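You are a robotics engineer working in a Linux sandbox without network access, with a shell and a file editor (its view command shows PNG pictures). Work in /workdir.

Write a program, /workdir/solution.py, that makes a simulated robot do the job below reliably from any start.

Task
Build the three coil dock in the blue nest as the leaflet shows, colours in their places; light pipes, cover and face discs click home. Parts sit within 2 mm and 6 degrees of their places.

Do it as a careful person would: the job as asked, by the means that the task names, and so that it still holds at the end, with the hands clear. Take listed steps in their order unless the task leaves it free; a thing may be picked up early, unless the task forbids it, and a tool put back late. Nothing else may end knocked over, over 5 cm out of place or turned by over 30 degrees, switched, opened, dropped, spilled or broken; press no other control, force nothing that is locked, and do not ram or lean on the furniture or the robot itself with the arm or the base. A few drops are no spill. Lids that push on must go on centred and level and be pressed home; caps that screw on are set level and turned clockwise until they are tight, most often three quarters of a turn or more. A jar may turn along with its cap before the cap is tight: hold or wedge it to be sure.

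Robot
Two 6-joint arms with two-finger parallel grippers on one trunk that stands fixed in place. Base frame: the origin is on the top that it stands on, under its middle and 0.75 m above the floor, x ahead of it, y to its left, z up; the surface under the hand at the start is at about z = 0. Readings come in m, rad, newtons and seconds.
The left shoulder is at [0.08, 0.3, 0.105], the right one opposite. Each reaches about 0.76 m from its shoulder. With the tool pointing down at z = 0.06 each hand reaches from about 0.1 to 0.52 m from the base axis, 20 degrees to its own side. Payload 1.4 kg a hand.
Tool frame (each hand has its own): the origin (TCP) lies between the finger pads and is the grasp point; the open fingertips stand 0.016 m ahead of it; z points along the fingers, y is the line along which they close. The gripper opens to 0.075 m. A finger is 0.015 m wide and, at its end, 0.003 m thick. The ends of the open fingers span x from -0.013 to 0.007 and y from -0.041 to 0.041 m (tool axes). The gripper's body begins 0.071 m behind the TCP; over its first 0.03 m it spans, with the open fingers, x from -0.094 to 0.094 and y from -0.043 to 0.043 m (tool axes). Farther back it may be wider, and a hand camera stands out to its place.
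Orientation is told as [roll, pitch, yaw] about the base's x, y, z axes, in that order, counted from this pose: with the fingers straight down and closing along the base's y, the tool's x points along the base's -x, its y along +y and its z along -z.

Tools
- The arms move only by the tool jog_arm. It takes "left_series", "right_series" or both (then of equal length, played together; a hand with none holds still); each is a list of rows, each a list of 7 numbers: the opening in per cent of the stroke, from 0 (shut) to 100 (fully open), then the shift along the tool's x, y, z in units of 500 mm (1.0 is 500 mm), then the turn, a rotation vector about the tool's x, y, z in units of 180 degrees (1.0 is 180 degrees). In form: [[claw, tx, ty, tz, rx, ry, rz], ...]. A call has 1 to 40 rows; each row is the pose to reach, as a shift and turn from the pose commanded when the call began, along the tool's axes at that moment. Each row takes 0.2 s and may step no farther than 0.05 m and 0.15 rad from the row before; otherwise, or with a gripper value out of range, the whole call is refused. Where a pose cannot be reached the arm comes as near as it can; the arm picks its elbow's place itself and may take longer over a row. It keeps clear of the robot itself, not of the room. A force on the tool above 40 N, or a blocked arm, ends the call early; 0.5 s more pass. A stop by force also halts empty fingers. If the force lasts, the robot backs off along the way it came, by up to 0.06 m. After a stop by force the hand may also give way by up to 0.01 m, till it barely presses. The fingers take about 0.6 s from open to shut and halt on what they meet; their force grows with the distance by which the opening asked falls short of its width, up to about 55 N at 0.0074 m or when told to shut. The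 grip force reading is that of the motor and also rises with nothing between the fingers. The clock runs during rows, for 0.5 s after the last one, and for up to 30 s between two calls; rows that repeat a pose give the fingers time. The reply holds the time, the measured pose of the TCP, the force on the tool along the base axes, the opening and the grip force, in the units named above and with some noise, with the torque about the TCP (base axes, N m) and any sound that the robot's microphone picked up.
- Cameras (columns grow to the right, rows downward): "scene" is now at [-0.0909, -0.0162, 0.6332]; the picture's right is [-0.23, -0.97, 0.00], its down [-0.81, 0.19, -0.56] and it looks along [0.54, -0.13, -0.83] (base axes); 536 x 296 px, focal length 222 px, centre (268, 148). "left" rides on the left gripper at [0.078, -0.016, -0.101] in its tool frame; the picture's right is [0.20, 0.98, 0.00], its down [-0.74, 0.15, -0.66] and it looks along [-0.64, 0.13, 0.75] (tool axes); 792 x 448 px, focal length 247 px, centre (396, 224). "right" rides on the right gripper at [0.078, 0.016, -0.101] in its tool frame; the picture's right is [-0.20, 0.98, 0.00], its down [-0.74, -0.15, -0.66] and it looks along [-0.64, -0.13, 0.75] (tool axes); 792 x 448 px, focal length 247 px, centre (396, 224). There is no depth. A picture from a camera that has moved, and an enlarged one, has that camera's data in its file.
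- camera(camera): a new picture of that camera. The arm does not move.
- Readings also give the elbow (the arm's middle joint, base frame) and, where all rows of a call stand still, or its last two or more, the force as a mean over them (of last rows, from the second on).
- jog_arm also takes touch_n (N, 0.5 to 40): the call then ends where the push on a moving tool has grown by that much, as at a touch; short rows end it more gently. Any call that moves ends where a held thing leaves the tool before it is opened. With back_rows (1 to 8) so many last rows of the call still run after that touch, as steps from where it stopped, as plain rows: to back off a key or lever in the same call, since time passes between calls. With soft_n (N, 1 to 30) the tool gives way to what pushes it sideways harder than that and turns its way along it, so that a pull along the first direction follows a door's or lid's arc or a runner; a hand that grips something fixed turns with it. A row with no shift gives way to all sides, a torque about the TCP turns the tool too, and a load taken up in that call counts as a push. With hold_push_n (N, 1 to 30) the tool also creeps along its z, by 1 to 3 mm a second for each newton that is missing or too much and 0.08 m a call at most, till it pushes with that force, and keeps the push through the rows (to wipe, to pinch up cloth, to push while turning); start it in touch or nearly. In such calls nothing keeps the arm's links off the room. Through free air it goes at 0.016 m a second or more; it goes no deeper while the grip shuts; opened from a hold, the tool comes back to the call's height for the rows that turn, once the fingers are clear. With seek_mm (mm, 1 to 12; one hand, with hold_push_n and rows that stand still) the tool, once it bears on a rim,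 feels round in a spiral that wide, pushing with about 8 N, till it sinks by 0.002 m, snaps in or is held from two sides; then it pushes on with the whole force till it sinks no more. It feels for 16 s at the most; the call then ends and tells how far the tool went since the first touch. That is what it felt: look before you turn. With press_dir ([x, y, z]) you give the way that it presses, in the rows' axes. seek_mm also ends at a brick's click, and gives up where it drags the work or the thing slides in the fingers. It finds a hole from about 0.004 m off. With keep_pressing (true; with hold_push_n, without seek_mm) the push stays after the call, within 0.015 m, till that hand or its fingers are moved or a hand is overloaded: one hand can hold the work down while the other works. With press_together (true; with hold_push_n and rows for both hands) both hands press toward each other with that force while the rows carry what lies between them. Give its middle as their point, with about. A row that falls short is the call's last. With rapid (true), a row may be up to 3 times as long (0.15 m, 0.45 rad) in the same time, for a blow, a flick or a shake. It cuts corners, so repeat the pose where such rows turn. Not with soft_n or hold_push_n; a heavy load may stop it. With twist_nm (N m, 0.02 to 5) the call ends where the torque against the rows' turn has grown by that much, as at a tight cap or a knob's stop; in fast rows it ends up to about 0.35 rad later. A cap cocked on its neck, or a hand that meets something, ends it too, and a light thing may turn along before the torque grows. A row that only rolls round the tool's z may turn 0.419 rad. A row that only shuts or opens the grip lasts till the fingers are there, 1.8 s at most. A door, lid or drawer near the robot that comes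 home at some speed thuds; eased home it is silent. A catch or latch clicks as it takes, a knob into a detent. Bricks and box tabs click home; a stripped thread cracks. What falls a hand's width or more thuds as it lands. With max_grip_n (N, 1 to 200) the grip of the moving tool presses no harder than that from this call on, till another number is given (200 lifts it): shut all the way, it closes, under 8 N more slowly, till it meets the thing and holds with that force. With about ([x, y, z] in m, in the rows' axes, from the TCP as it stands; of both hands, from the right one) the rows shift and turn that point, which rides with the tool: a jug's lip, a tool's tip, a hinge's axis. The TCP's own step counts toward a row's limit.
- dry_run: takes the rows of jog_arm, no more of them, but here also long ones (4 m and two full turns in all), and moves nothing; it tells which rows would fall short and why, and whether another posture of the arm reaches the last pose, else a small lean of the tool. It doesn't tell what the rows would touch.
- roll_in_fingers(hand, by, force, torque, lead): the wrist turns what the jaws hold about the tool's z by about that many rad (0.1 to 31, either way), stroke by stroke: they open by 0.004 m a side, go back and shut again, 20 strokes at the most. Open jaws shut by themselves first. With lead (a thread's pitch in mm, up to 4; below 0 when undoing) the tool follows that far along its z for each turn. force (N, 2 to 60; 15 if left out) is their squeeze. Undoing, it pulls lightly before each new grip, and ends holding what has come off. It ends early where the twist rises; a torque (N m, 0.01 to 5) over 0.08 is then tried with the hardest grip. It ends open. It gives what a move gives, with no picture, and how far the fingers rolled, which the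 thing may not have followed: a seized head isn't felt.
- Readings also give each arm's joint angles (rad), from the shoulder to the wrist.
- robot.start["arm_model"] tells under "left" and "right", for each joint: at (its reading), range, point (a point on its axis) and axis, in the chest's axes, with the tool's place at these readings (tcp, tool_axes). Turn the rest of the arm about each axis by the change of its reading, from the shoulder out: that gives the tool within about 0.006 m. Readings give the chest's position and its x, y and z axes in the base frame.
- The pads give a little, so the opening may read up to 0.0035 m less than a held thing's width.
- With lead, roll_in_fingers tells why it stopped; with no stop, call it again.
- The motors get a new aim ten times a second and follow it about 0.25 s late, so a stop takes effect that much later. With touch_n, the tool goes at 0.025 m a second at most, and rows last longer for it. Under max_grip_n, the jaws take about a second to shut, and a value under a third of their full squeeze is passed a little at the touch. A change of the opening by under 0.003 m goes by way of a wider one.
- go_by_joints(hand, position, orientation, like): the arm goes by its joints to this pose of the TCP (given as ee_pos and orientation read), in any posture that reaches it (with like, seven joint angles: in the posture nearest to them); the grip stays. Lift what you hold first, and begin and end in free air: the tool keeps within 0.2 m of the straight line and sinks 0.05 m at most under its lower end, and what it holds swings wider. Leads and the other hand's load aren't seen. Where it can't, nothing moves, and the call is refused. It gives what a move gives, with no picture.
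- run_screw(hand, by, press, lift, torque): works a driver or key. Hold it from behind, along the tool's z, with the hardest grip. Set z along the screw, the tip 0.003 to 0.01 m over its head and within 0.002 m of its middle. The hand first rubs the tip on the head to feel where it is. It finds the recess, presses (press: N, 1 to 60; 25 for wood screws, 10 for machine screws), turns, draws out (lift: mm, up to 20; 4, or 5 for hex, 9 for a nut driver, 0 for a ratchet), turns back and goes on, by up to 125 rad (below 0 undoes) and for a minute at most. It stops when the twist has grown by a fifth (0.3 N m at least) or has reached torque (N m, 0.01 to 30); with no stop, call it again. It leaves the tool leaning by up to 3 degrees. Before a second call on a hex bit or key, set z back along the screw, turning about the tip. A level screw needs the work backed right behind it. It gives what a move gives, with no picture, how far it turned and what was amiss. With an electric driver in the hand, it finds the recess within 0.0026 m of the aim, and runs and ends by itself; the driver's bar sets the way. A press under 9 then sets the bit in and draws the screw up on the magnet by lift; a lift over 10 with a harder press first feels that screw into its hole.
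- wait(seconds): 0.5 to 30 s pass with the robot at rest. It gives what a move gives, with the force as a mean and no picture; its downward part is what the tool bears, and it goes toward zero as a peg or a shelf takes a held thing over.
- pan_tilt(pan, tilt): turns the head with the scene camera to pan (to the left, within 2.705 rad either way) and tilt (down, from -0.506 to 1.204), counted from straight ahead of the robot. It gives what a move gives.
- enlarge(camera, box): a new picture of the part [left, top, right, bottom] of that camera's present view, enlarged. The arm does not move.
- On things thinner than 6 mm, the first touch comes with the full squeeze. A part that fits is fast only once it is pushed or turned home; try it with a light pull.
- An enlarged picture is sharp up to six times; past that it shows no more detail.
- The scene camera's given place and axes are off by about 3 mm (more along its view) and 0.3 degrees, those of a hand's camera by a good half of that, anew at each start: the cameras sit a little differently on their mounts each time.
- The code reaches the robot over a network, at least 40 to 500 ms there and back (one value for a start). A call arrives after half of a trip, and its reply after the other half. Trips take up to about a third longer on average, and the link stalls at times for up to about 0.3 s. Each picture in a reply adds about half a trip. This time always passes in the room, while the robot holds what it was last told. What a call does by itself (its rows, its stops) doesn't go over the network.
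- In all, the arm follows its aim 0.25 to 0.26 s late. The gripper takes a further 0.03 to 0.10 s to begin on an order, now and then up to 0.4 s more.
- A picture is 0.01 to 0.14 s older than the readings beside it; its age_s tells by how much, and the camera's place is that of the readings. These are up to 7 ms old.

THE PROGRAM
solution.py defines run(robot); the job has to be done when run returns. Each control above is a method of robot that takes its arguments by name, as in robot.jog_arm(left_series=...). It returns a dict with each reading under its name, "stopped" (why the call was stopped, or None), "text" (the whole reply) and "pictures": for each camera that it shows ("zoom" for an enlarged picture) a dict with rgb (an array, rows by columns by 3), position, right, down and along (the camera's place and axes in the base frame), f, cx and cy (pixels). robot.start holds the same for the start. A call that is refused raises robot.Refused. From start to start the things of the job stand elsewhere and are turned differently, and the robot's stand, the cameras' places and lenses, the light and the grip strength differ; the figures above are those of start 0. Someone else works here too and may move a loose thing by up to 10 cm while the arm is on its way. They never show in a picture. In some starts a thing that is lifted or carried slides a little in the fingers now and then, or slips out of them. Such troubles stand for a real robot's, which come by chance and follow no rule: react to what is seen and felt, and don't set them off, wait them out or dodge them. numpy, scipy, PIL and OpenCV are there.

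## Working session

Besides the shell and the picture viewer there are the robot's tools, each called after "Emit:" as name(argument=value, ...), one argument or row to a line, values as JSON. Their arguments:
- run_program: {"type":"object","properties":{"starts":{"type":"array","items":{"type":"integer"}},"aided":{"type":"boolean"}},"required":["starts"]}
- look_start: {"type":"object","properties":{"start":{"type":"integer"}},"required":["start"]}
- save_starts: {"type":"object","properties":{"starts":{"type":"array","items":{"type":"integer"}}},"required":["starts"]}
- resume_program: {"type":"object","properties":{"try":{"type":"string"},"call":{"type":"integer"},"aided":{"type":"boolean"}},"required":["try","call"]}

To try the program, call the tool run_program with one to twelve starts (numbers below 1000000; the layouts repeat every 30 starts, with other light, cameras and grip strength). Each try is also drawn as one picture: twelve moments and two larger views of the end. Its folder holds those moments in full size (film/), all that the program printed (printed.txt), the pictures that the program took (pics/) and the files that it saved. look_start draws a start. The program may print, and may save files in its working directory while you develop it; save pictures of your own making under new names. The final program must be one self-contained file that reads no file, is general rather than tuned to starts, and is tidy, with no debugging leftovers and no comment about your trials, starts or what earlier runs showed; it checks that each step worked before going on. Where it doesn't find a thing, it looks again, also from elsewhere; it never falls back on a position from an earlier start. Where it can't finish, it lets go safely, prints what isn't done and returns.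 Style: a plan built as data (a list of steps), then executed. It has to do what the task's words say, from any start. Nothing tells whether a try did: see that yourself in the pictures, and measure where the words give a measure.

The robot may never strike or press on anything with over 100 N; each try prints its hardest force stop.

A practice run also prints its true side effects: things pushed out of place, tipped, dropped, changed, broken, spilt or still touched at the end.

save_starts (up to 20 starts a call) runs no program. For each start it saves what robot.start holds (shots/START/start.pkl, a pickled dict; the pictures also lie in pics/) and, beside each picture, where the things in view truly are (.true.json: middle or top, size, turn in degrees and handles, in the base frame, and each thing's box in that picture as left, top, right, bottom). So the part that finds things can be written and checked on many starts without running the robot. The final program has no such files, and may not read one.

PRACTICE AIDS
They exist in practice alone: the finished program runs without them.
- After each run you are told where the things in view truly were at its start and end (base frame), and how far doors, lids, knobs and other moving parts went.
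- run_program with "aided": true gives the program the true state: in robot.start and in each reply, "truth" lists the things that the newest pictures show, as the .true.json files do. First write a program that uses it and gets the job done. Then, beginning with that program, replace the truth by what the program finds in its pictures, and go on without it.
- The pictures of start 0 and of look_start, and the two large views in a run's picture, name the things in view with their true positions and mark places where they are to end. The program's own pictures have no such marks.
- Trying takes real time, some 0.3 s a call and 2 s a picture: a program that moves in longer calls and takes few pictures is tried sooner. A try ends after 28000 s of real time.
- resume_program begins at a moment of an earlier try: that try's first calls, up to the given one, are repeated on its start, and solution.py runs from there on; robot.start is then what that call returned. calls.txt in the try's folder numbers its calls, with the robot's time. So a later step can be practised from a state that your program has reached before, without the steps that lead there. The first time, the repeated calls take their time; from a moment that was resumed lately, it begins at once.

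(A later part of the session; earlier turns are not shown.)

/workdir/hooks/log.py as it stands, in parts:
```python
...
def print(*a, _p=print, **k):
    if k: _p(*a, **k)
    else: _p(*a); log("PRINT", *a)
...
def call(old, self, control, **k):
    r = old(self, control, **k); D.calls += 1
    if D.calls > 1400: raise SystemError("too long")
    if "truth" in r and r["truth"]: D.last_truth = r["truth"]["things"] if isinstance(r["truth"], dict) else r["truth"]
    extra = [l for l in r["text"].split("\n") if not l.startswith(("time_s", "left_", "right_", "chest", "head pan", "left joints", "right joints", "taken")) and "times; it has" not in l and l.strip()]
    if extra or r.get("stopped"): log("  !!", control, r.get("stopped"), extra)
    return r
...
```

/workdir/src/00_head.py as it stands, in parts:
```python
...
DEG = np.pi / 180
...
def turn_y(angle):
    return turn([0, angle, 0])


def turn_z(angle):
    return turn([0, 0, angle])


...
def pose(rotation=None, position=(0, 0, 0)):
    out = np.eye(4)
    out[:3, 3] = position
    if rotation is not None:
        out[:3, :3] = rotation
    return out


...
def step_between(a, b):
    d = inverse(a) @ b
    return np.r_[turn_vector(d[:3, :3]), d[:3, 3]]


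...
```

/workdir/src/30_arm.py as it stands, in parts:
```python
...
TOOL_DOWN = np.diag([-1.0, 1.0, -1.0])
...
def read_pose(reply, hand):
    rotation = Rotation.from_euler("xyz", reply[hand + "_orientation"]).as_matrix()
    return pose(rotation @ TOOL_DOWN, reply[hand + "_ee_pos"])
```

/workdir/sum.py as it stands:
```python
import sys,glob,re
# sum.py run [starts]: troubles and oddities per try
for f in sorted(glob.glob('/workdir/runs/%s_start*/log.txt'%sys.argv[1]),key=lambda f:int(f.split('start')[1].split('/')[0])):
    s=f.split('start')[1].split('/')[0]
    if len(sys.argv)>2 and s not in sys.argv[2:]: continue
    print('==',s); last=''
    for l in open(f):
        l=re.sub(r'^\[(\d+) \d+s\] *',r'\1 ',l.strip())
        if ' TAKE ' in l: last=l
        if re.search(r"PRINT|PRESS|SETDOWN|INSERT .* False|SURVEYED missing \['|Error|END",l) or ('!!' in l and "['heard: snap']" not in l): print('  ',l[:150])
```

```bash
cd /workdir && cat src/10_shape.py src/20_fit.py src/22_chart.py
```

```text
# ---------------------------------------------------------------- outlines of things

BRIGHT = np.array([0.58, 0.58, 0.58])
DARK = -BRIGHT
PALE = np.array([0.95, -0.3, -0.1])
ORANGE = np.array([0.95, 0.15, -0.3])
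BLUE = np.array([0.0, -0.55, 0.85])
GREEN = np.array([-0.3, 0.85, -0.5])
ANY = np.zeros(3)
ALWAYS, INSIDE, OUTSIDE = 0, 1, -1


class Drum(namedtuple("Drum", "middle radius bottom top bore", defaults=[0.0])):
    """An upright cylinder, perhaps with a bore of that radius."""

    def shifted(self, shift):
        return self._replace(middle=self.middle + shift[:2], bottom=self.bottom + shift[2],
                             top=self.top + shift[2])

    def distances(self, points):
        aside = np.linalg.norm(points[:, :2] - self.middle, axis=1) - self.radius
        return np.maximum(aside, np.maximum(self.bottom - points[:, 2], points[:, 2] - self.top))

    def stops(self, points, rays, grow):
        offset, flat = points[:, :2] - self.middle, (rays[:, :2] ** 2).sum(1)
        middle = -(offset * rays[:, :2]).sum(1) / flat
        square = middle ** 2 - ((offset ** 2).sum(1) - (self.radius + grow) ** 2) / flat
        half = np.sqrt(np.maximum(square, 0))
        ends = np.sort((np.array([self.bottom - grow, self.top + grow]) - points[:, 2:]) / rays[:, 2:])
        enter, leave = np.maximum(middle - half, ends[:, 0]), np.minimum(middle + half, ends[:, 1])
        stopped = enter.clip(0) < leave.clip(0, 1)
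        return stopped & ~self.passes(points, rays, grow) if self.bore else stopped

    def passes(self, points, rays, grow):
        """Which rays leave by the bore without meeting its wall."""
        ends = [points + rays * ((z - points[:, 2:]) / rays[:, 2:]).clip(0) for z in (self.bottom, self.top)]
        return np.all([np.linalg.norm(end[:, :2] - self.middle, axis=1) < self.bore - grow
                       for end in ends], axis=0)


class Hull(namedtuple("Hull", "planes holes")):
    """A convex solid, with the bores of drums as the holes through it."""

    def shifted(self, shift):
        normals = self.planes[:, :3]
        return Hull(np.c_[normals, self.planes[:, 3] - normals @ shift],
                    [hole.shifted(shift) for hole in self.holes])

    def distances(self, points):
        return (points @ self.planes[:, :3].T + self.planes[:, 3]).max(1)

    def stops(self, points, rays, grow):
        rate = rays @ self.planes[:, :3].T
        crossing = (grow - self.planes[:, 3] - points @ self.planes[:, :3].T) / rate
        stopped = (np.where(rate < 0, crossing, 0).max(1, initial=0)
                   < np.where(rate > 0, crossing, 1).min(1, initial=1))
        for hole in self.holes:
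            stopped &= ~hole.passes(points, rays, grow)
        return stopped


def circle(radius, z, count=12, x=0.0, y=0.0):
    angle = np.arange(count) * 2 * np.pi / count
    return np.c_[x + radius * np.cos(angle), y + radius * np.sin(angle), np.full(count, z)]


def lattice(*axes):
    return np.array(list(itertools.product(*axes)), float)


class Shape:
    """Edges of a thing, and the solids that can hide edges. Drawn in millimetres.

    An edge's tint is the colour by which its inner side differs from its outer side. Some edges
    show only to an eye that is INSIDE or OUTSIDE of them.
    """

    def __init__(self):
        self.edges, self.shafts, self.solids = [], [], []
        self.bounds = np.zeros((0, 3))

    def _enclose(self, corners):
        corners = np.vstack([self.bounds, corners])
        self.bounds = np.array([corners.min(0), corners.max(0)])

    def _edge(self, points, tangents, inward, tint, shows):
        parts = np.broadcast_arrays(points * MM, tangents, inward, tint)
        self.edges.append(np.c_[np.hstack(parts), np.full(len(points), shows)])

    def line(self, a, b, inward, tint=ANY, pitch=3.0, shows=ALWAYS):
        a, b = np.array(a, float), np.array(b, float)
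        length = np.linalg.norm(b - a)
        count = max(2, int(length / pitch))
        share = (np.arange(count)[:, None] + 0.5) / count
        self._edge(a + share * (b - a), (b - a) / length, np.array(inward, float), tint, shows)

    def frame(self, x0, x1, y0, y1, z, tint=ANY, pitch=3.0, corner=0.5, shows=ALWAYS):
        for y, inward in ((y0, 1), (y1, -1)):
            self.line((x0 + corner, y, z), (x1 - corner, y, z), (0, inward, 0), tint, pitch, shows)
        for x, inward in ((x0, 1), (x1, -1)):
            self.line((x, y0 + corner, z), (x, y1 - corner, z), (inward, 0, 0), tint, pitch, shows)

    def ring(self, x, y, z, radius, tint=ANY, count=24, shows=ALWAYS):
        out = circle(1, 0, count)
        self._edge((x, y, z) + radius * out, np.cross(UP, out), -out, tint, shows)

    def box(self, x0, x1, y0, y1, z0, z1, holes=()):
        """Holes are (x, radius) pairs on the middle line."""
        planes = np.c_[np.vstack([-np.eye(3), np.eye(3)]), np.array([x0, y0, z0, -x1, -y1, -z1]) * MM]
        self.solids.append(Hull(planes, [Drum(np.array([x, 0]) * MM, *np.array([bore, z0, z1, bore]) * MM)
                                         for x, bore in holes]))
        self._enclose(np.array([(x0, y0, z0), (x1, y1, z1)]) * MM)

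    def hull(self, corners):
        self.solids.append(Hull(ConvexHull(np.array(corners) * MM).equations, []))
        self._enclose(np.array(corners) * MM)

    def drum(self, x, y, radius, z0, z1, bore=0.0):
        self.solids.append(Drum(np.array([x, y]) * MM, *np.array([radius, z0, z1, bore]) * MM))
        self._enclose(np.array([(x - radius, y - radius, z0), (x + radius, y + radius, z1)]) * MM)

    def shaft(self, x, y, radius, z0, z1, tint=ANY, count=8):
        """An upright cylinder whose flanks are seen as edges."""
        self.drum(x, y, radius, z0, z1)
        self.shafts.append((self.solids[-1], tint, count))

    def add(self, other, x=0.0, z=0.0, edges=True):
        """Takes in another shape, set down at x and z (millimetres)."""
        shift = np.array([x, 0, z]) * MM
        self.solids += [solid.shifted(shift) for solid in other.solids]
        self._enclose(other.bounds + shift)
        if edges:
            self.edges += [edge + np.r_[shift, np.zeros(10)] for edge in other.edges]
            self.shafts += [(drum.shifted(shift), tint, count) for drum, tint, count in other.shafts]
        return self

    def corners(self, grow=0.0):
        return lattice(*(self.bounds + [[-grow], [grow]]).T)

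    def span(self):
        return np.ptp(np.vstack(self.edges)[:, :3], axis=0).max()

    def distances(self, points):
        """How far the points lie outside the solids, at least."""
        return np.min([solid.distances(points) for solid in self.solids], axis=0)

    def samples(self, eye):
        """Rows of point, tangent, inward and tint, for the edges that show from the eye."""
        rows = np.vstack(self.edges)
        rows = [rows[rows[:, 12] * ((eye - rows[:, :3]) * rows[:, 6:9]).sum(1) >= 0, :12]]
        for drum, tint, count in self.shafts:
            toward = eye[:2] - drum.middle
            if np.linalg.norm(toward) > 1.5 * drum.radius:
                spread = np.arccos(drum.radius / np.linalg.norm(toward))
                heights = np.linspace(drum.bottom, drum.top, 2 * count + 1)[1::2, None]
                for angle in np.arctan2(toward[1], toward[0]) + np.array([-spread, spread]):
                    out = np.array([np.cos(angle), np.sin(angle), 0])
                    points = np.r_[drum.middle, 0] + drum.radius * out + heights * UP
                    rows.append(np.hstack(np.broadcast_arrays(points, UP, -out, tint)))
        rows = np.vstack(rows)
        return rows[~self.hides(rows[:, :3], eye)]

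    def hides(self, points, eye, grow=-0.2 * MM):
        """Which points have one of the solids between them and the eye."""
        rays = eye - points
        rays[np.abs(rays) < 1e-9] = 1e-9
        hidden = np.zeros(len(points), bool)
        for solid in self.solids:
            hidden |= solid.stops(points, rays, grow)
        return hidden


class Balls(namedtuple("Balls", "rows")):
    """Balls (x, y, z, radius) that can hide points, as a shape can."""

    def hides(self, points, eye, grow=0.0):
        rays, offsets = eye - points, self.rows[:, None, :3] - points
        shares = ((offsets * rays).sum(2) / (rays ** 2).sum(1)).clip(0, 1)
        return (np.linalg.norm(offsets - shares[..., None] * rays, axis=2) < self.rows[:, 3:] + grow).any(0)


# ---------------------------------------------------------------- fitting outlines to pictures

class Picture:
    def __init__(self, data):
        self.rgb = np.asarray(data["rgb"])
        self.f, self.centre = data["f"], np.array([data["cx"], data["cy"]])
        self.size = np.array(self.rgb.shape[1::-1])
        axes = np.c_[data["right"], data["down"], data["along"]]
        self.pose = pose(Rotation.from_matrix(axes).as_matrix(), data["position"])

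    def project(self, points):
        """Pixels of points given in the camera's frame."""
        return self.centre.astype(points.dtype) + self.f * points[..., :2] / np.maximum(points[..., 2:], 1e-3)

    def inside(self, pixels, margin=3):
        return ((pixels >= margin) & (pixels <= self.size - margin)).all(-1)

    @lru_cache(8)
    def blurred(self, blur):
        image = self.rgb.astype(np.float32)
        return cv2.GaussianBlur(image, (0, 0), blur) if blur else image

    def colours(self, pixels, blur=0.0):
        grid = (pixels - 0.5).astype(np.float32)
        return cv2.remap(self.blurred(round(3 * blur) / 3), grid[..., 0], grid[..., 1], cv2.INTER_LINEAR,
                         borderMode=cv2.BORDER_REPLICATE)

    @lru_cache(6)
    def slopes(self, blur, shrink):
        """Colour gradients down and across a shrunk and blurred copy, evened out for brightness."""
        small = cv2.resize(self.rgb.astype(np.float32), None, fx=1 / shrink, fy=1 / shrink,
                           interpolation=cv2.INTER_AREA)
        smooth = cv2.GaussianBlur(small, (0, 0), blur / shrink)
        gain = 100 * max(1.0, 0.8 * blur) / shrink / (60 + smooth.mean(2, keepdims=True))
        return [slope * gain for slope in np.gradient(smooth, axis=(0, 1))]


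Fit = namedtuple("Fit", "pose step information support count")


class Fitter:
    """Finds a shape's pose in the camera's frame from pictures taken from one place.

    Blinds are (shape, pose) pairs of other things that may stand in front of it.
    """

    def __init__(self, pictures, shape, blinds=()):
        self.pictures = sorted(pictures, key=lambda picture: -picture.f)
        self.shape, self.blinds = shape, blinds

    def seen(self, where):
        """Per picture, the visible edge samples that no sharper picture shows."""
        rows = self.shape.samples(inverse(where)[:3, 3])
        points = apply(where, rows[:, :3])
        free = points[:, 2] > 0.03
        for shape, place in self.blinds:
            back = inverse(place)
            free &= ~shape.hides(apply(back, points), back[:3, 3], grow=0.7 * MM)
        for picture in self.pictures:
            mine = free & picture.inside(picture.project(points), 5)
            free &= ~mine
            if mine.any():
                yield picture, rows[mine]

    @staticmethod
    def outline(picture, rows, where):
        """Pixels, inward normals, and how far along these the pixels move per step of the pose."""
        points = apply(where, rows[:, :3])
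        pixels = picture.project(points)
        along = picture.project(apply(where, rows[:, :3] + 1e-4 * rows[:, 3:6])) - pixels
        inward = picture.project(apply(where, rows[:, :3] + 1e-4 * rows[:, 6:9])) - pixels
        normals = along[:, ::-1] * (-1, 1) / (np.linalg.norm(along, axis=1, keepdims=True) + 1e-12)
        normals *= np.where((normals * inward).sum(1, keepdims=True) < 0, -1, 1)
        depth = points[:, 2:]
        pull = np.c_[normals, -(normals * points[:, :2] / depth).sum(1)] * picture.f / depth
        pull = pull @ where[:3, :3]
        return pixels, normals, np.c_[np.cross(rows[:, :3], pull), pull]

    @staticmethod
    def strengths(picture, rows, pixels, normals, offsets, blur):
        """How much like the expected edge the picture is at the offsets along each normal."""
        tangents = normals[:, ::-1] * (-1, 1)
        lines = pixels[:, None] + offsets[None, :, None] * normals[:, None]
        spread = max(1.5, 1.5 * blur)
        grid = np.concatenate([lines + k * spread * tangents[:, None] for k in (-1, 0, 1)], 1)
        profile = picture.colours(grid, blur).reshape(len(rows), 3, len(offsets), 3).mean(1)
        rise = np.gradient(profile, offsets, axis=1) * max(1.0, 0.8 * blur)
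        rise *= 100 / (60 + profile.mean(2, keepdims=True))
        return Fitter.likeness(rise, rows[:, None, 9:12]) * picture.inside(lines, 1)

    @staticmethod
    def likeness(rise, tint):
        """An edge of another tint than expected still counts, but for less."""
        size = np.sqrt(np.einsum("...c,...c", rise, rise))
        return np.maximum(np.einsum("...c,...c", rise, tint), np.where(tint.any(-1), 0.15, 0.7) * size)

    def scores(self, where, steps, grain):
        """How well each of many trial steps away from a pose fits, judged at a grain (metres)."""
        score = np.zeros(len(steps))
        turns = where[:3, :3] @ Rotation.from_rotvec(steps[:, :3]).as_matrix()
        shifts = apply(where, steps[:, 3:])
        for picture, rows in self.seen(where):
            rows = rows[::1 + len(rows) // 160]
            _, normals, _ = self.outline(picture, rows, where)
            blur = max(0.8, 0.6 * grain * picture.f / np.linalg.norm(where[:3, 3]))
            blur = float(np.exp(np.round(4 * np.log(blur)) / 4))
            shrink = max(1, int(blur / 1.5))
            slope_v, slope_u = picture.slopes(blur, shrink)
            pixels = picture.project(rows[:, :3] @ turns.transpose(0, 2, 1) + shifts[:, None])
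            last = np.array(slope_u.shape[1::-1]) - 1
            u, v = np.moveaxis(np.clip(pixels / shrink, 0, last).astype(int), -1, 0)
            rise = slope_u[v, u] * normals[:, :1] + slope_v[v, u] * normals[:, 1:]
            strength = self.likeness(rise, rows[:, 9:12])
            score += np.where(picture.inside(pixels, 0), strength / (strength + 5), 0.3).sum(1)
        return score

    def doubt(self, where, spread):
        """How far the outline may lie from where it is expected, in metres."""
        squares = [np.einsum("ni,ij,nj->n", pull, spread, pull) / picture.f ** 2
                   for picture, rows in self.seen(where)
                   for pull in [self.outline(picture, rows, where)[2]]]
        return np.sqrt(np.hstack(squares).mean()) * np.linalg.norm(where[:3, 3]) if squares else 0.0

    def locate(self, guess, spread):
        """The best fit within the spread: trial poses are drawn, and the best ones followed up."""
        doubt, size = self.doubt(guess, spread), self.shape.span()
        draws = np.random.default_rng(0).standard_normal((3000, 6)) @ np.linalg.cholesky(spread).T
        starts, fine = [guess], max(0.7 * MM, 0.01 * size)
        if doubt > 0.7 * fine:
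            grain = np.clip(doubt / 3, fine, 0.12 * size)
            order = np.argsort(-np.hstack([self.scores(guess, 1.3 * some, grain) for some in np.split(draws, 3)]))
            starts = [self.narrow(moved(guess, 1.3 * draws[k]), draws[:500] / doubt, grain, fine)
                      for k in order[:4]]
        fits = [self.refine(guess, spread, 1.2 * fine, start) for start in starts]
        return max(fits, key=lambda fit: fit.support * np.sqrt(fit.count) * np.exp(
            -0.004 * fit.step @ np.linalg.solve(spread, fit.step)))

    def narrow(self, where, draws, grain, fine):
        """Climbs to the best fit near a pose, at an ever finer grain."""
        for width in np.geomspace(grain, fine, 2 + int(grain > 2 * fine)):
            steps = 1.2 * width * draws
            where = moved(where, steps[np.argsort(-self.scores(where, steps, width))[:4]].mean(0))
        return where

    def matches(self, where, reach):
        """Per picture: samples, their pull on the pose, offsets to the edges and trust in these."""
        for picture, rows in self.seen(where):
            pixels, normals, pull = self.outline(picture, rows, where)
            sigma = max(0.9, reach * picture.f / np.linalg.norm(where[:3, 3]))
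            offsets = np.linspace(-1, 1, 25) * (2.5 * sigma + 2)
            strength = self.strengths(picture, rows, pixels, normals, offsets, 0.3 * sigma)
            before, here, after = strength[:, :-2], strength[:, 1:-1], strength[:, 2:]
            peak = (here > before) & (here >= after)
            bend = np.minimum(before - 2 * here + after, -1e-6)
            places = offsets[1:-1] + peak * 0.5 * (before - after) / bend * (offsets[1] - offsets[0])
            odds = peak * here ** 2 / (here ** 2 + 25) * np.sqrt(here / 10 + 0.2)
            odds = odds * np.exp(-0.5 * (places / sigma) ** 2)
            total = odds.sum(1)
            miss = (odds * places).sum(1) / (total + 1e-9)
            yield picture, rows, pull, miss, total / (total + 0.1), sigma

    def refine(self, guess, spread, reach=1.5 * MM, start=None):
        """Draws the outline onto the edges. Spread is the guess's covariance, in its own axes."""
        prior = np.linalg.inv(spread)
        where = guess if start is None else start
        information, support, count = np.zeros((6, 6)), 0.0, 0
        for width in np.r_[np.geomspace(reach, 0.2 * MM, 7), 0.2 * MM, 0.2 * MM]:
            information, drive, found, count = np.zeros((6, 6)), np.zeros(6), 0.0, 0
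            for picture, rows, pull, miss, trust, sigma in self.matches(where, width):
                weight = trust / (sigma + 0.5) ** 2
                information += (pull * weight[:, None]).T @ pull
                drive += pull.T @ (weight * miss)
                found, count = found + trust.sum(), count + len(rows)
            share = min(1.0, 120 / max(count, 1))
            information, support = information * share, found / max(count, 1)
            drive = drive * share - prior @ step_between(guess, where)
            where = moved(where, np.linalg.solve(information + prior, drive))
        return Fit(where, step_between(guess, where), information, support, count)


def spread_of(tilt, yaw, across, height):
    return np.diag(np.square([tilt, tilt, yaw, across, across, height]))


# ---------------------------------------------------------------- finding things by their colours

class Paint:
    """Ranges of redness, blueness and brightness: logarithms of ratios, evened out by the bench."""
    BENCH = (-2.0, -0.27), (-0.14, 0.04), (-0.9, 0.8)
    BLUE = (-0.9, -0.1), (0.2, 1.0), (-0.8, 1.0)
    GREEN = (-1.4, -0.17), (-0.8, -0.15), (-0.9, 0.7)
    ORANGE = (0.28, 0.8), (-1.2, -0.27), (-0.7, 1.0)
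    RED = (0.6, 1.6), (-0.35, 0.15), (-0.7, 0.8)
    YELLOW = (-0.05, 0.33), (-2.0, -0.5), (-0.2, 1.0)
    PINK = (0.14, 0.5), (-0.04, 0.25), (0.1, 1.1)
    WHITE = (-0.25, 0.16), (-0.17, 0.15), (0.33, 2.0)
    SNOW = (-0.25, 0.16), (-0.17, 0.15), (0.65, 2.0)
    GREY = (-0.22, 0.12), (-0.07, 0.2), (0.15, 0.85)
    SLATE = (-0.22, 0.14), (-0.06, 0.2), (-0.9, 0.35)
    GLASS = (-0.58, -0.1), (-0.025, 0.2), (-0.7, 1.1)
    BLACK = (-0.4, 0.25), (-0.2, 0.22), (-4.0, -0.15)


# At least that share of the points (millimetres) has the paint, or else lacks it.
Patch = namedtuple("Patch", "paint least points has", defaults=[True])


def lacks(paint, least, points):
    return Patch(paint, least, points, False)


class Chart:
    """The bench as seen from one place, redrawn from straight above."""
    CELL = 1.5 * MM
    XS, YS = np.arange(-0.06, 0.8, CELL), np.arange(-0.87, 0.87, CELL)

    def __init__(self, pictures, camera):
        self.eye, self.masks = camera[:3, 3], {}
        colours = np.zeros((len(self.XS), len(self.YS), 3), np.float32)
        self.shown = np.zeros(colours.shape[:2], bool)
        across, along, _, origin = inverse(camera)[:3].T
        local = np.float32(self.XS[:, None, None] * across + origin) + np.float32(self.YS[:, None] * along)
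        steep = np.linalg.norm(local, axis=2) < 2.4 * self.eye[2]
        for picture in pictures:
            pixels = picture.project(local)
            inside = picture.inside(pixels, 1) & steep
            colours[inside] = picture.colours(pixels, 0.6)[inside]
            self.shown |= inside
        red, green, blue = np.log(colours + 8).transpose(2, 0, 1)
        brightness = np.log(colours.mean(2) + 8)
        bench = self.shown & (red - green < -0.4) & (np.abs(blue - green + 0.06) < 0.13)
        cast, light = (np.median(tone[bench]) if bench.any() else 0 for tone in (blue - green + 0.06, brightness))
        self.tones = red - green, blue - green - cast, brightness - light

    @classmethod
    def cells(cls, x, y):
        return tuple(np.rint((place - axis[0]) / cls.CELL).astype(int).clip(0, len(axis) - 1)
                     for place, axis in ((x, cls.XS), (y, cls.YS)))

    @classmethod
    def extent(cls, mask):
        """The least and the greatest x and y of the mask's broad parts."""
        rows, columns = np.nonzero(ndimage.binary_opening(mask, np.ones((15, 15))))
        return np.array([(axis[cells.min()], axis[cells.max()])
                         for axis, cells in ((cls.XS, rows), (cls.YS, columns))]).T

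    def mask(self, paint):
        if paint not in self.masks:
            self.masks[paint] = self.shown & np.all([(low < tone) & (tone < high) for tone, (low, high)
                                                     in zip(self.tones, paint)], axis=0)
        return self.masks[paint]

    def shares(self, patch, spots, height):
        """For each spot (x, y, yaw), the share of the patch's points that look as they should."""
        x, y, z = (patch.points.T * MM).astype(np.float32)
        scale = self.eye[2] / (self.eye[2] - height - z)
        found = []
        for some in np.array_split(spots.astype(np.float32), 1 + len(spots) * len(x) // 100000):
            cos, sin = np.cos(some[:, 2:]), np.sin(some[:, 2:])
            places = some[:, :1] + cos * x - sin * y, some[:, 1:2] + sin * x + cos * y
            cells = self.cells(*(eye + scale * (place - eye) for place, eye in zip(places, self.eye)))
            found.append((self.shown[cells] & (self.mask(patch.paint)[cells] == patch.has)).mean(1))
        return np.concatenate(found)

    def matches(self, patches, spots, height):
        """The spots at which all the patches match, with a score as a fourth column."""
        scores = np.zeros(len(spots))
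        for patch in patches:
            shares = self.shares(patch, spots, height)
            good = shares >= patch.least
            spots, scores = spots[good], (scores + shares)[good]
        return np.c_[spots, scores]

    def search(self, patches, period, height):
        """Poses in which the patches match, best first. The first patch is round the middle."""
        size = max(np.abs(patch.points[:, :2]).max() for patch in patches) * MM
        step = np.clip(size / 50, self.CELL, 4 * MM)
        grid = np.stack(np.meshgrid(np.arange(0, 0.72, step), np.arange(-0.8, 0.8, step), 0), -1)
        middles = self.matches(patches[:1], grid.reshape(-1, 3), height)[:, :3]
        found = np.vstack([self.matches(patches[1:], middles + yaw * UP, height)
                           for yaw in np.arange(0, period or 1e-3, 2 * step / size)])
        spots, scores = found[:, :3], found[:, 3]
        while len(spots):
            best = spots[np.argmax(scores)]
            off = np.c_[spots[:, :2] - best[:2], wrapped(spots[:, 2] - best[2], period or 1)]
            apart = np.hypot(off[:, 0], off[:, 1])
            near = (apart < 0.7 * size) & (np.abs(off[:, 2]) < 1)
            x, y, yaw = best + off[near & (apart < 10 * MM) & (scores > scores.max() - 0.05)].mean(0)
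            yield level(x, y, height, yaw)
            spots, scores = spots[~near], scores[~near]
```

```bash
cd /workdir && sed -i 's/and "times; it has" not in l/and "times; it has" not in l and "stops so far" not in l/' hooks/log.py && sed -i "s/        if ' TAKE ' in l: last=l/        if 'stops so far' in l:\n            l=re.sub(r\",? ?'[^']*stops so far[^']*'\",'',l)\n            if l.endswith('None []'): continue\n        if ' TAKE ' in l: last=l/" sum.py && python sum.py 020 99 100 | cut -c1-260 | head -70; grep -n "body" runs/020_start99/log.txt | head -3 | cut -c1-700
```

```text
== 99
   187 !! jog_arm None ["left hand out of reach, approached as far as the arm can: row 13 (row 13: the arm would meet the robot's body; short by 0.007 m 
   187 PRINT Trouble: the left arm fell short on its way.
   188 !! jog_arm None ["left hand out of reach, approached as far as the arm can: row 1 (row 1: the arm would meet the robot's body; short by 0.004 m an
   190 !! jog_arm None ["left hand out of reach, approached as far as the arm can: row 25 (row 25: the arm would meet the robot's body; short by 0.005 m 
   190 PRINT Trouble: the left arm fell short on its way.
   191 !! jog_arm None ["left hand out of reach, approached as far as the arm can: row 1 (row 1: the arm would meet the robot's body; short by 0.005 m an
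   191 PRINT Trouble: go_by_joints was refused: it found no way there; nothing moved.
   192 !! jog_arm None ["left hand out of reach, approached as far as the arm can: row 1 (row 1: the arm would meet the robot's body; short by 0.006 m an
   192 PRINT Trouble: go_by_joints was refused: it found no way there; nothing moved.
   193 !! jog_arm None ["left hand out of reach, approached as far as the arm can: row 1 (row 1: the arm would meet the robot's body; short by 0.005 m an
   193 PRINT Trouble: go_by_joints was refused: it found no way there; nothing moved.
   194 !! jog_arm None ["left hand out of reach, approached as far as the arm can: row 1 (row 1: the arm would meet the robot's body; short by 0.006 m an
   194 PRINT Trouble: go_by_joints was refused: it found no way there; nothing moved.
   194 PRINT Stopped: gave up after 6 attempts.
   195 !! jog_arm None ["left hand out of reach, approached as far as the arm can: row 1 (row 1: the arm would meet the robot's body; short by 0.007 m an
   195 PRINT Trouble: go_by_joints was refused: it found no way there; nothing moved.
   196 !! jog_arm None ["left hand out of reach, approached as far as the arm can: row 1 (row 1: the arm would meet the robot's body; short by 0.005 m an
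   197 !! jog_arm None ["left hand out of reach, approached as far as the arm can: row 2 (row 2: the arm would meet the robot's body; short by 0.005 m an
   200 PRINT Not fitted: light pipe, heat sink, heat sink, heat sink, ferrite, ferrite, ferrite, blue coil, yellow coil, red coil, cover, black face disc
   200 END cpu 47
== 100
   106 !! jog_arm None ["right hand out of reach, approached as far as the arm can: row 3 (row 3: the arm would meet the robot's body; short by 0.008 m a
   106 PRINT Trouble: the right arm fell short on its way.
   110 !! jog_arm None ["right hand out of reach, approached as far as the arm can: row 4 (row 4: the arm would meet the robot's body; short by 0.008 m a
   110 PRINT Trouble: the right arm fell short on its way.
   114 !! jog_arm None ["right hand out of reach, approached as far as the arm can: row 2 (row 2: the arm would meet the robot's body; short by 0.007 m a
   114 PRINT Trouble: the right arm fell short on its way.
   118 !! jog_arm None ["right hand out of reach, approached as far as the arm can: row 4 (row 4: the arm would meet the robot's body; short by 0.007 m a
   118 PRINT Trouble: the right arm fell short on its way.
   122 !! jog_arm None ["right hand out of reach, approached as far as the arm can: row 1 (row 1: the arm would meet the robot's body; short by 0.006 m a
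   122 PRINT Trouble: the right arm fell short on its way.
   126 !! jog_arm None ["right hand out of reach, approached as far as the arm can: row 4 (row 4: the arm would meet the robot's body; short by 0.008 m a
   126 PRINT Trouble: the right arm fell short on its way.
   126 PRINT Stopped: gave up after 6 attempts.
   130 PRINT Not fitted: fan, light pipe, light pipe, light pipe, heat sink, heat sink, heat sink, ferrite, ferrite, ferrite, blue coil, yellow coil, red
   130 END cpu 36
245:[187 506s]   !! jog_arm None ["left hand out of reach, approached as far as the arm can: row 13 (row 13: the arm would meet the robot's body; short by 0.007 m and 0.017 rad)"]
248:[188 507s]   !! jog_arm None ["left hand out of reach, approached as far as the arm can: row 1 (row 1: the arm would meet the robot's body; short by 0.004 m and 0.0 rad)"]
251:[190 511s]   !! jog_arm None ["left hand out of reach, approached as far as the arm can: row 25 (row 25: the arm would meet the robot's body; short by 0.005 m and 0.017 rad)"]
```

```bash
cd /workdir && sed -n 225,262p runs/020_start99/log.txt | cut -c1-330; echo; sed -n '/^\[9[5-9] /,/^\[115 /p' runs/020_start100/log.txt | cut -c1-330; grep -n -B6 -A4 "body" runs/020_start102/log.txt | cut -c1-330; ls runs/020_start99; tail -15 runs/020_start99/calls.txt | cut -c1-200
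```

```text
[173 478s]   move left n=5  at [289.1 199.1  59.5] err [-1.2 -0.1 -0.7] dq [ 1 -2  5 -2 -1  2] F [-1.  0.  1.] w 8.6
[174 480s]   see#93 left nest  OK 0.85 n=695 r(-0.1 -0.0 0.0) t(0.4 -0.0 -0.3) cpu 0.1
[174 480s]   see#94 left light pipe HELD OK 0.93 n=40 r(0.0 0.3 0.0) t(0.1 0.2 -0.4) cpu 0.0
[175 481s]   move left n=2  at [290.7 198.8  59.8] err [ 0.6 -0.3  0.5] dq [ 2  0 -2  0  3  1] F [-0. -0.  0.] w 8.6
[176 483s]   see#95 left nest  OK 0.85 n=701 r(-0.0 0.1 0.0) t(-0.2 -0.0 0.2) cpu 0.1
[176 483s]   see#96 left light pipe HELD OK 0.92 n=40 r(-0.1 0.2 0.0) t(-0.0 0.1 -0.1) cpu 0.0
[177 484s]   move left n=2  at [290.2 198.9  59.7] err [ 0.1 -0.2  0.3] dq [ 3  0 -1  1  3  1] F [ 2. -1.  0.] w 8.6
[178 485s]   see#97 left nest  OK 0.85 n=699 r(-0.0 0.0 -0.0) t(0.0 -0.0 0.3) cpu 0.1
[178 485s]   see#98 left light pipe HELD OK 0.93 n=40 r(0.0 0.2 0.0) t(0.0 0.2 -0.3) cpu 0.0
[179 488s]   move left n=7  at [290.6 198.8  50.9] err [ 0.6 -0.4 -0.6] dq [ 2  3 -1 -2  4  3] F [-1. -0.  0.] w 8.6
[180 491s]   move left n=2 push 3 at [290.4 199.6  50.4] err [ 0.4  0.4 -0.1] dq [ 0 -4  3 -5  3  1] F [ 1. -1.  1.] w 8.6
[181 493s]   !! jog_arm None ['heard: snap']
[181 493s]   move left n=2 push 5 at [291.1 198.6  49.5] err [ 1.1 -0.6 -1. ] dq [ 0 11 -7  2 -1 -3] F [-1.  0. -0.] w 8.6
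[181 493s] INSERT light pipe True clicks 2/2 r(-0.3 0.1 0.0) t(0.6 1.0 -1.0)
[182 495s]   grip left 18.0 -> 17.8 N 0.0
[183 496s]   move left n=10  at [292.6 198.9  78.4] err [1.5 0.  0.1] dq [-3 -1  0 -5 -1 -1] F [ 0.  0. -0.] w 17.8
[184 497s]   see#99 left nest  OK 0.88 n=733 r(-0.1 -0.0 -0.0) t(-0.3 -0.2 0.2) cpu 0.1
[185 499s]   see#100 left light pipe  OK 0.87 n=78 r(0.0 -0.2 -0.0) t(-0.3 -0.8 2.0) cpu 0.2
[185 499s] CHECK light pipe r(0.0 -0.1 0.0) t(-0.0 0.0 0.4)
[185 499s] TAKE light pipe [0.123, 0.339, 0.0] tilt 0 to [0.295, 0.123, 0.023] left cost 2.2 pitch -15 yaw 75 -> -119
[187 506s]   !! jog_arm None ["left hand out of reach, approached as far as the arm can: row 13 (row 13: the arm would meet the robot's body; short by 0.007 m and 0.017 rad)"]
[187 506s]   move left n=53  at [125.3 342.1  70.1] err [2.1 3.4 5.3] dq [ -7   2 -26  16  -2  -3] F [ 0. -1. -0.] w 39.5
[187 506s] PRINT Trouble: the left arm fell short on its way.
[188 507s]   !! jog_arm None ["left hand out of reach, approached as far as the arm can: row 1 (row 1: the arm would meet the robot's body; short by 0.004 m and 0.0 rad)"]
[188 507s]   move left n=10  at [126.  342.3  70.4] err [  0.7   0.2 -29.7] dq [   2   16  107 -131    0    6] F [-0. -0. -0.] w 39.5
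[188 507s] TAKE light pipe [0.123, 0.339, 0.0] tilt 0 to [0.295, 0.123, 0.023] left cost 3.2 pitch -15 yaw 75 -> -119
[190 511s]   !! jog_arm None ["left hand out of reach, approached as far as the arm can: row 25 (row 25: the arm would meet the robot's body; short by 0.005 m and 0.017 rad)"]
[190 511s]   move left n=25  at [124.  341.9  67.9] err [0.8 3.3 3.2] dq [  2   2 -18   8   7  -6] F [0. 0. 1.] w 39.5
[190 511s] PRINT Trouble: the left arm fell short on its way.
[191 511s]   !! jog_arm None ["left hand out of reach, approached as far as the arm can: row 1 (row 1: the arm would meet the robot's body; short by 0.005 m and 0.0 rad)"]
[191 511s]   move left n=10  at [124.  341.8  67.9] err [  0.   -0.1 -30. ] dq [   0   24  107 -130    0    0] F [ 0. -0.  1.] w 39.5
[191 512s] TAKE light pipe [0.123, 0.339, 0.0] tilt 0 to [0.295, 0.123, 0.023] left cost 4.2 pitch -15 yaw 75 -> -119
[191 512s] PRINT Trouble: go_by_joints was refused: it found no way there; nothing moved.
[192 513s]   !! jog_arm None ["left hand out of reach, approached as far as the arm can: row 1 (row 1: the arm would meet the robot's body; short by 0.006 m and 0.0 rad)"]
[192 513s]   move left n=10  at [124.1 341.9  67.9] err [  0.1   0.  -30. ] dq [   2   24  106 -131    1    1] F [ 0. -0. -0.] w 39.5
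[192 513s] TAKE light pipe [0.123, 0.339, 0.0] tilt 0 to [0.295, 0.123, 0.023] left cost 5.2 pitch -15 yaw 75 -> -119
[192 514s] PRINT Trouble: go_by_joints was refused: it found no way there; nothing moved.
[193 514s]   !! jog_arm None ["left hand out of reach, approached as far as the arm can: row 1 (row 1: the arm would meet the robot's body; short by 0.005 m and 0.0 rad)"]

[95 302s]   see#60 left nest  OK 0.89 n=182 r(-0.2 0.1 -0.1) t(0.1 0.1 -0.2) cpu 0.1
[95 302s]   see#61 left board HELD OK 0.88 n=214 r(-0.0 0.0 -0.0) t(-0.0 -0.0 0.1) cpu 0.0
[96 307s]   move left n=9 push 3 at [294.   41.5  33.1] err [-0.   0.2  0.6] dq [-1 -3  2 -1  0  2] F [ 2. -3. 11.] w 48.6
[97 308s]   see#62 left nest  OK 0.88 n=212 r(-0.1 -0.0 0.0) t(0.3 -0.3 -0.3) cpu 0.1
[97 308s]   see#63 left board HELD OK 0.87 n=215 r(0.0 0.1 0.0) t(-0.1 -0.0 0.1) cpu 0.0
[97 308s] INSERT board True clicks 0/0 r(0.2 -0.1 0.1) t(-0.4 0.3 0.9)
[98 310s]   grip left 57.0 -> 56.8 N 0.1
[99 313s]   move left n=10  at [297.1  41.   62.5] err [ 0.5 -0.2  0.1] dq [ 0  2 -3  1  2 -1] F [ 0. -1.  1.] w 56.6
[100 314s]   see#64 left nest  OK 0.88 n=290 r(0.3 -0.1 -0.0) t(0.7 -0.6 1.1) cpu 0.1
[101 315s]   see#65 left board  OK 0.88 n=291 r(0.1 0.2 0.1) t(-0.9 -0.1 0.9) cpu 0.1
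[101 315s] CHECK board r(0.1 0.2 0.1) t(-0.5 -0.1 0.3)
[102 316s]   move left n=3  at [297.8  41.7  65.3] err [ 0.   0.2 -0.3] dq [-1  2 -2  2 -1 -1] F [-0. -0. -0.] w 56.6
[102 316s] TAKE fan [0.12, -0.403, 0.0] tilt 0 to [0.292, 0.153, 0.024] right cost 1.7 pitch -8 yaw 7 -> -179
[104 325s]   move left n=50  at [292.8 255.6 534.3] err [-1.1 -1.  -0.9] dq [ -8  -4   5   0 -17   4] F [ 0. -1. -0.] w 56.6
[106 332s]   !! jog_arm None ["right hand out of reach, approached as far as the arm can: row 3 (row 3: the arm would meet the robot's body; short by 0.008 m and 0.0 rad)"]
[106 332s]   move right n=45  at [ 120.2 -402.2   72.3] err [ 1.3  0.6 19.3] dq [  2 -21 -68  84  -5   8] F [-0.  0. -0.] w 55.9
[106 332s] PRINT Trouble: the right arm fell short on its way.
[107 334s]   move right n=10  at [ 120.2 -402.1  101.7] err [-0.1  0.1 -0.6] dq [ 0  0  2 -1 -1 -3] F [-1. -0. -0.] w 55.9
[107 334s] TAKE fan [0.12, -0.403, 0.0] tilt 0 to [0.292, 0.153, 0.024] right cost 2.1 pitch -15 yaw -83 -> -179
[110 344s]   !! jog_arm None ["right hand out of reach, approached as far as the arm can: row 4 (row 4: the arm would meet the robot's body; short by 0.008 m and 0.0 rad)"]
[110 344s]   move right n=46  at [ 119.9 -402.9   72.8] err [-0.3 -0.4 18.9] dq [ -1 -27 -58  83   2   1] F [-1. -0. -0.] w 55.9
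[110 344s] PRINT Trouble: the right arm fell short on its way.
[111 346s]   move right n=10  at [ 120.3 -403.5  103.1] err [ 0.4 -0.6  0.3] dq [-2  5 -4  1 -2 -2] F [-0.  0. -0.] w 55.9
[111 346s] TAKE fan [0.12, -0.403, 0.0] tilt 0 to [0.292, 0.153, 0.024] right cost 2.7 pitch -8 yaw 7 -> -179
[114 355s]   !! jog_arm None ["right hand out of reach, approached as far as the arm can: row 2 (row 2: the arm would meet the robot's body; short by 0.007 m and 0.017 rad)"]
[114 355s]   move right n=44  at [ 120.3 -402.2   72.4] err [ 1.3  0.6 19.5] dq [  2 -21 -69  85  -6   1] F [ 0. -1.  1.] w 55.9
[114 355s] PRINT Trouble: the right arm fell short on its way.
[115 357s]   move right n=10  at [ 121.6 -401.5  101.3] err [ 1.3  0.7 -1.2] dq [10  0  4 -6 -1  4] F [-1.  0. -0.] w 55.9
136-[92 315s]   see#52 left board  OK 0.81 0.82 n=282 r(-0.3 -0.5 0.1) t(0.2 -0.3 1.5) cpu 0.4
137-[92 315s] CHECK board r(-0.3 -0.4 0.1) t(-0.0 -0.3 1.0)
138-[93 316s]   move left n=2  at [298.2 224.3  66.4] err [ 0.2 -0.4  0.8] dq [ 2 -3  0  0  1  0] F [ 1. -0. -0.] w 56.7
139-[93 316s] TAKE fan [0.072, -0.151, 0.0] tilt 0 to [0.302, 0.342, 0.024] left cost 1.1 pitch -0 yaw -15 -> -0
140-[95 326s]   move left n=56  at [  69.3 -150.1   49.7] err [-0.1 -0.1 -1.8] dq [ 2  9 -9  7  4  2] F [ 0. -2.  1.] w 56.7
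141-[96 327s]   see#53 left fan  OK 0.90 n=106 r(-0.5 0.5 1.0) t(-0.6 2.8 9.8) cpu 0.2
142:[97 329s]   !! jog_arm None ["left hand out of reach, approached as far as the arm can: row 2 (row 2: the arm would meet the robot's body; short by 0.005 m and 0.017 rad)"]
143-[97 329s]   move left n=4  at [  69.9 -150.6   43. ] err [ 0.6 -0.8  8.2] dq [  1  23 -72  61   3 -18] F [ 0.  3. -0.] w 36.6
144-[98 330s]   see#54 left fan  OK 0.90 n=106 r(0.3 -0.0 0.4) t(0.5 1.7 2.2) cpu 0.2
145-[99 333s]   move left n=7  at [  69.5 -149.5   24.6] err [-0.   0.1  1.1] dq [ 1 -1 -2  3  1 -1] F [-1. -1.  0.] w 35.9
146-[100 334s]   see#55 left fan  OK 0.91 n=106 r(0.2 0.6 0.1) t(-1.6 0.6 3.8) cpu 0.2
calls.txt
film
film.png
log.txt
ov
pics
printed.txt
scan1.pkl
scan2.pkl
scan3.pkl
scan4.pkl
scan5.pkl
solution.py
186 381.0 s jog_arm
187 384.4 s jog_arm
188 385.4 s jog_arm
189 386.8 s go_by_joints
190 392.6 s jog_arm
191 393.6 s jog_arm
192 395.3 s jog_arm
193 397.0 s jog_arm
194 398.8 s jog_arm
195 400.4 s jog_arm
196 401.8 s jog_arm
197 402.9 s jog_arm
198 404.0 s go_by_joints
199 413.0 s jog_arm
200 414.8 s jog_arm
```

```bash
cd /workdir && ls exp && cat exp/h.py | head -60; python - <<'E'
import pickle
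s=pickle.load(open('shots/0/start.pkl','rb'))
print(s.keys())
print(s['text'][:200])
import pprint
pprint.pprint(s['arm_model'],width=200,compact=True)
E
```

```text
base.py
cal1.pkl
cal1.py
cal2.pkl
cal2.py
cal3.py
cal4.py
e1.py
e2.py
e3.py
e4.py
fing.py
h.py
m.py
m1.py
m2.py
m3.py
m4.py
s.py
s2.py
shapes.py
small.py
t.py
v013.py
import numpy as np
from scipy.spatial.transform import Rotation
def run(robot):
    f=open('exp.txt','w',buffering=1); R=Rotation.from_euler('xyz',robot.start['right_orientation']).as_matrix()@np.diag([-1,1,-1]); print(robot.start['right_orientation'],file=f)
    def jog(tag,dz,op=0,dx=0,dy=0,n=2,**k):
        d=R.T@np.array([dx,dy,-dz])/500
        r=robot.jog_arm(right_series=[[op,*d,0,0,0]]*n,**k)
        h=[l[7:] for l in r['text'].splitlines() if l.startswith('heard')]
        F=r.get('right_mean force',r['right_ft_force'])
        print(tag,'%.1f'%(r['right_ee_pos'][2]*1e3),'F%.0f'%F[2],*h,r['stopped'] or '',end='|',file=f)
        return h,F[2]
    def press(tag,top,n=30):
        for i in range(n):
            if jog(tag,1)[1]>=top: break
        return i+1
    body(jog,press,robot)
    print('done')
dict_keys(['stopped', 'text', 'time_s', 'left_ee_pos', 'left_orientation', 'left_ft_force', 'left_torque', 'left_gripper_width', 'left_finger_force', 'left_joint angles', 'left_elbow', 'right_ee_pos', 'right_orientation', 'right_ft_force', 'right_torque', 'right_gripper_width', 'right_finger_force', 'right_joint angles', 'right_elbow', 'chest position', 'chest axes', 'head pan, tilt', 'pictures', 'arm_model'])
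time_s: 0.0
left_ee_pos: [0.3985, 0.2975, 0.1321]
left_orientation: [-0.005, -0.005, 0.003]
left_ft_force: [-0.7, -0.1, 0.6]
left_torque: [0.04, 0.02, 0.02]
left_gripper_width: 0.075
left_finger_force
{'left': {'at': [0.00401, 0.43249, 0.0, 1.26746, 1.43623, 1.56556, 0.00803],
          'axis': [[0.0, 0.0, -1.0], [0.004, 1.0, 0.0], [0.0, 0.0, 0.0], [0.004, 1.0, 0.0], [0.004, 1.0, 0.0], [1.0, -0.004, 0.0053], [-0.0053, 0.0053, 1.0]],
          'point': [[0.06, 0.3, -0.0409], [0.08, 0.2999, 0.0], [0.08, 0.2999, 0.0], [0.1907, 0.2994, 0.2397], [0.4413, 0.2984, 0.2677], [0.4812, 0.2983, 0.1939], [0.4419, 0.2983, 0.1584]],
          'range': [[-2.58309, 3.01942], [-1.53589, 2.05949], [0.0, 0.0], [0.03491, 3.05433], [-1.53589, 1.53589], [0.03491, 3.10669], [-2.05949, 2.05949]],
          'slides': [False, False, False, False, False, False, False],
          'tcp': [0.3986, 0.2974, 0.0271],
          'tool_axes': [[-1.0, -0.0039, -0.0053], [-0.0039, 1.0, -0.0053], [0.0053, -0.0053, -1.0]]},
 'right': {'at': [0.00419, 0.43302, 0.0, 1.27165, 1.43257, 1.56591, 0.00995],
           'axis': [[0.0, 0.0, 1.0], [-0.0041, 1.0, 0.0], [0.0, 0.0, 0.0], [-0.0041, 1.0, 0.0], [-0.0041, 1.0, 0.0], [-1.0, -0.0041, -0.0044], [0.0044, 0.005, -1.0]],
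           'point': [[0.06, -0.3, -0.0409], [0.08, -0.2999, 0.0], [0.08, -0.2999, 0.0], [0.1908, -0.2994, 0.2397], [0.4416, -0.2984, 0.2665], [0.4814, -0.2983, 0.1926], [0.4421, -0.2983, 0.1572]],
           'range': [[-2.58309, 3.01942], [-1.53589, 2.05949], [0.0, 0.0], [0.03491, 3.05433], [-1.53589, 1.53589], [0.03491, 3.10669], [-2.05949, 2.05949]],
           'slides': [False, False, False, False, False, False, False],
           'tcp': [0.3986, -0.2974, 0.026],
           'tool_axes': [[-1.0, 0.0059, -0.0043], [0.0058, 1.0, 0.005], [0.0044, 0.005, -1.0]]}}
```

```bash
cd /workdir && cp solution.py exp/dev_020.py && cat > exp/g1.py <<'E'

def run(robot):
    import time
    f=open('exp.txt','w',buffering=1)
    aim=read_pose(robot.start,'right')
    def dry(tools,op=75):
        rows=[[op,*(s[3:]/.5),*(s[:3]/np.pi)] for s in (step_between(aim,t) for t in tools)]
        t=time.time()
        try: r=robot.dry_run(right_series=np.array(rows).tolist())
        except robot.Refused as e: print('REFUSED',e,file=f); return
        print(round(time.time()-t,2),list(r.keys()),r['text'],file=f)
    def T(x,y,z,yaw=0,pitch=0): return pose(turn_z(yaw*DEG)@turn_y(-pitch*DEG)@TOOL_DOWN,(x,y,z))
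    dry([T(.12,-.402,z,7,-8) for z in (.2,.15,.12,.1,.09,.08,.07,.06,.05,.04,.03,.02,.01)])
    dry([T(.12,-.402,.05,7,-8)])
    dry([T(.12,-.402,.05,7,-8)],0)
    dry([T(.12,-.402,.02,7,-8)])
    dry([T(.2,-.402,.02,7,-8)])
    dry([T(x,-.402,.02,7,-8) for x in np.arange(.2,0,-.01)])
    dry([T(x,-.402,.05,7,-8) for x in np.arange(.2,0,-.01)])
    print('done')
E
cat src/00_head.py src/30_arm.py exp/g1.py > solution.py
```

```text
(no output)
```

Emit:
run_program(
  starts=[0],
)

```text
start 0: the program ran to its end; ended at 1 s after 7 calls; force stops 0; side effects: none; picture: runs/021_start0/film.png
truly, at the start (base frame, m): dock floor middle [0.237, 0.04, 0.027], turned -170.0 degrees; green circuit board middle [0.335, 0.305, 0.018], turned -90.0 degrees; small fan middle [0.49, -0.266, 0.007], turned 81.0 degrees; finned heat sink middle [0.436, 0.02, 0.005], turned -46.0 degrees; ferrite disc middle [0.237, -0.255, 0.016], turned -90.0 degrees; blue rimmed coil middle [0.313, -0.33, 0.017], turned -90.0 degrees; finned heat sink middle [0.473, -0.457, 0.005], turned 108.0 degrees; ferrite disc middle [0.237, -0.33, 0.016], turned -90.0 degrees; yellow rimmed coil middle [0.313, -0.405, 0.017], turned -90.0 degrees; finned heat sink middle [0.405, -0.208, 0.005], turned 7.0 degrees; red rimmed coil middle [0.313, -0.255, 0.017], turned -90.0 degrees; light pipe middle [0.447, -0.066, 0.012], turned -143.0 degrees; white dock cover middle [0.444, 0.26, 0.017], turned -88.0 degrees; black face disc middle [0.27, -0.515, 0.005], turned -108.0 degrees; grey face disc middle [0.142, -0.109, 0.005], turned -3.0 degrees; pink face disc middle [0.171, -0.201, 0.005], turned 85.0 degrees
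truly, at the end (base frame, m): dock floor middle [0.237, 0.04, 0.027], turned -170.0 degrees; green circuit board middle [0.335, 0.305, 0.018], turned -90.0 degrees; small fan middle [0.49, -0.266, 0.007], turned 81.0 degrees; finned heat sink middle [0.436, 0.02, 0.005], turned -46.0 degrees; ferrite disc middle [0.237, -0.255, 0.016], turned -90.0 degrees; blue rimmed coil middle [0.313, -0.33, 0.017], turned -90.0 degrees; finned heat sink middle [0.473, -0.457, 0.005], turned 108.0 degrees; ferrite disc middle [0.237, -0.33, 0.016], turned -90.0 degrees; yellow rimmed coil middle [0.313, -0.405, 0.017], turned -90.0 degrees; finned heat sink middle [0.405, -0.208, 0.005], turned 7.0 degrees; red rimmed coil middle [0.313, -0.255, 0.017], turned -90.0 degrees; light pipe middle [0.447, -0.066, 0.012], turned -143.0 degrees; white dock cover middle [0.444, 0.26, 0.017], turned -88.0 degrees; black face disc middle [0.27, -0.515, 0.005], turned -108.0 degrees; grey face disc middle [0.142, -0.109, 0.005], turned -3.0 degrees; pink face disc middle [0.171, -0.201, 0.005], turned 85.0 degrees
done
```

```bash
cd /workdir && cat $(ls -d runs/*_start0 | tail -1)/exp.txt
```

```text
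0.48 ['stopped', 'text', 'right hand would fall short', 'pictures'] right hand would fall short: row 1, 2, 9, 10, 11, 12, 13 (row 1: joint 4 at its end (1 is at the shoulder); short by 0.142 m and 0.105 rad; another posture of the arm reaches the last pose)
0.23 ['stopped', 'text', 'right hand would fall short', 'pictures'] right hand would fall short: row 1 (row 1: the arm would meet the robot's body; short by 0.004 m and 0.0 rad; no clear posture reaches the last pose from here; it does with the tool turned by [0.157, 0.209, -0.017] rad about the base axes)
0.3 ['stopped', 'text', 'right hand would fall short', 'pictures'] right hand would fall short: row 1 (row 1: the arm would meet the robot's body; short by 0.004 m and 0.0 rad; no clear posture reaches the last pose from here; it does with the tool turned by [0.157, 0.209, -0.017] rad about the base axes)
0.23 ['stopped', 'text', 'every row is in reach', 'pictures'] every row is in reach
0.25 ['stopped', 'text', 'every row is in reach', 'pictures'] every row is in reach
0.51 ['stopped', 'text', 'right hand would fall short', 'pictures'] right hand would fall short: row 10, 11, 12, 13, 14, 15, 16, 17, 18, 19, 20 (row 10: the arm would meet the robot's body; short by 0.007 m and 0.0 rad; no clear posture reaches the last pose from here)
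0.48 ['stopped', 'text', 'right hand would fall short', 'pictures'] right hand would fall short: row 10, 11, 12, 13, 14, 15, 16, 17, 18, 19, 20 (row 10: the arm would meet the robot's body; short by 0.013 m and 0.0 rad; no clear posture reaches the last pose from here)
```

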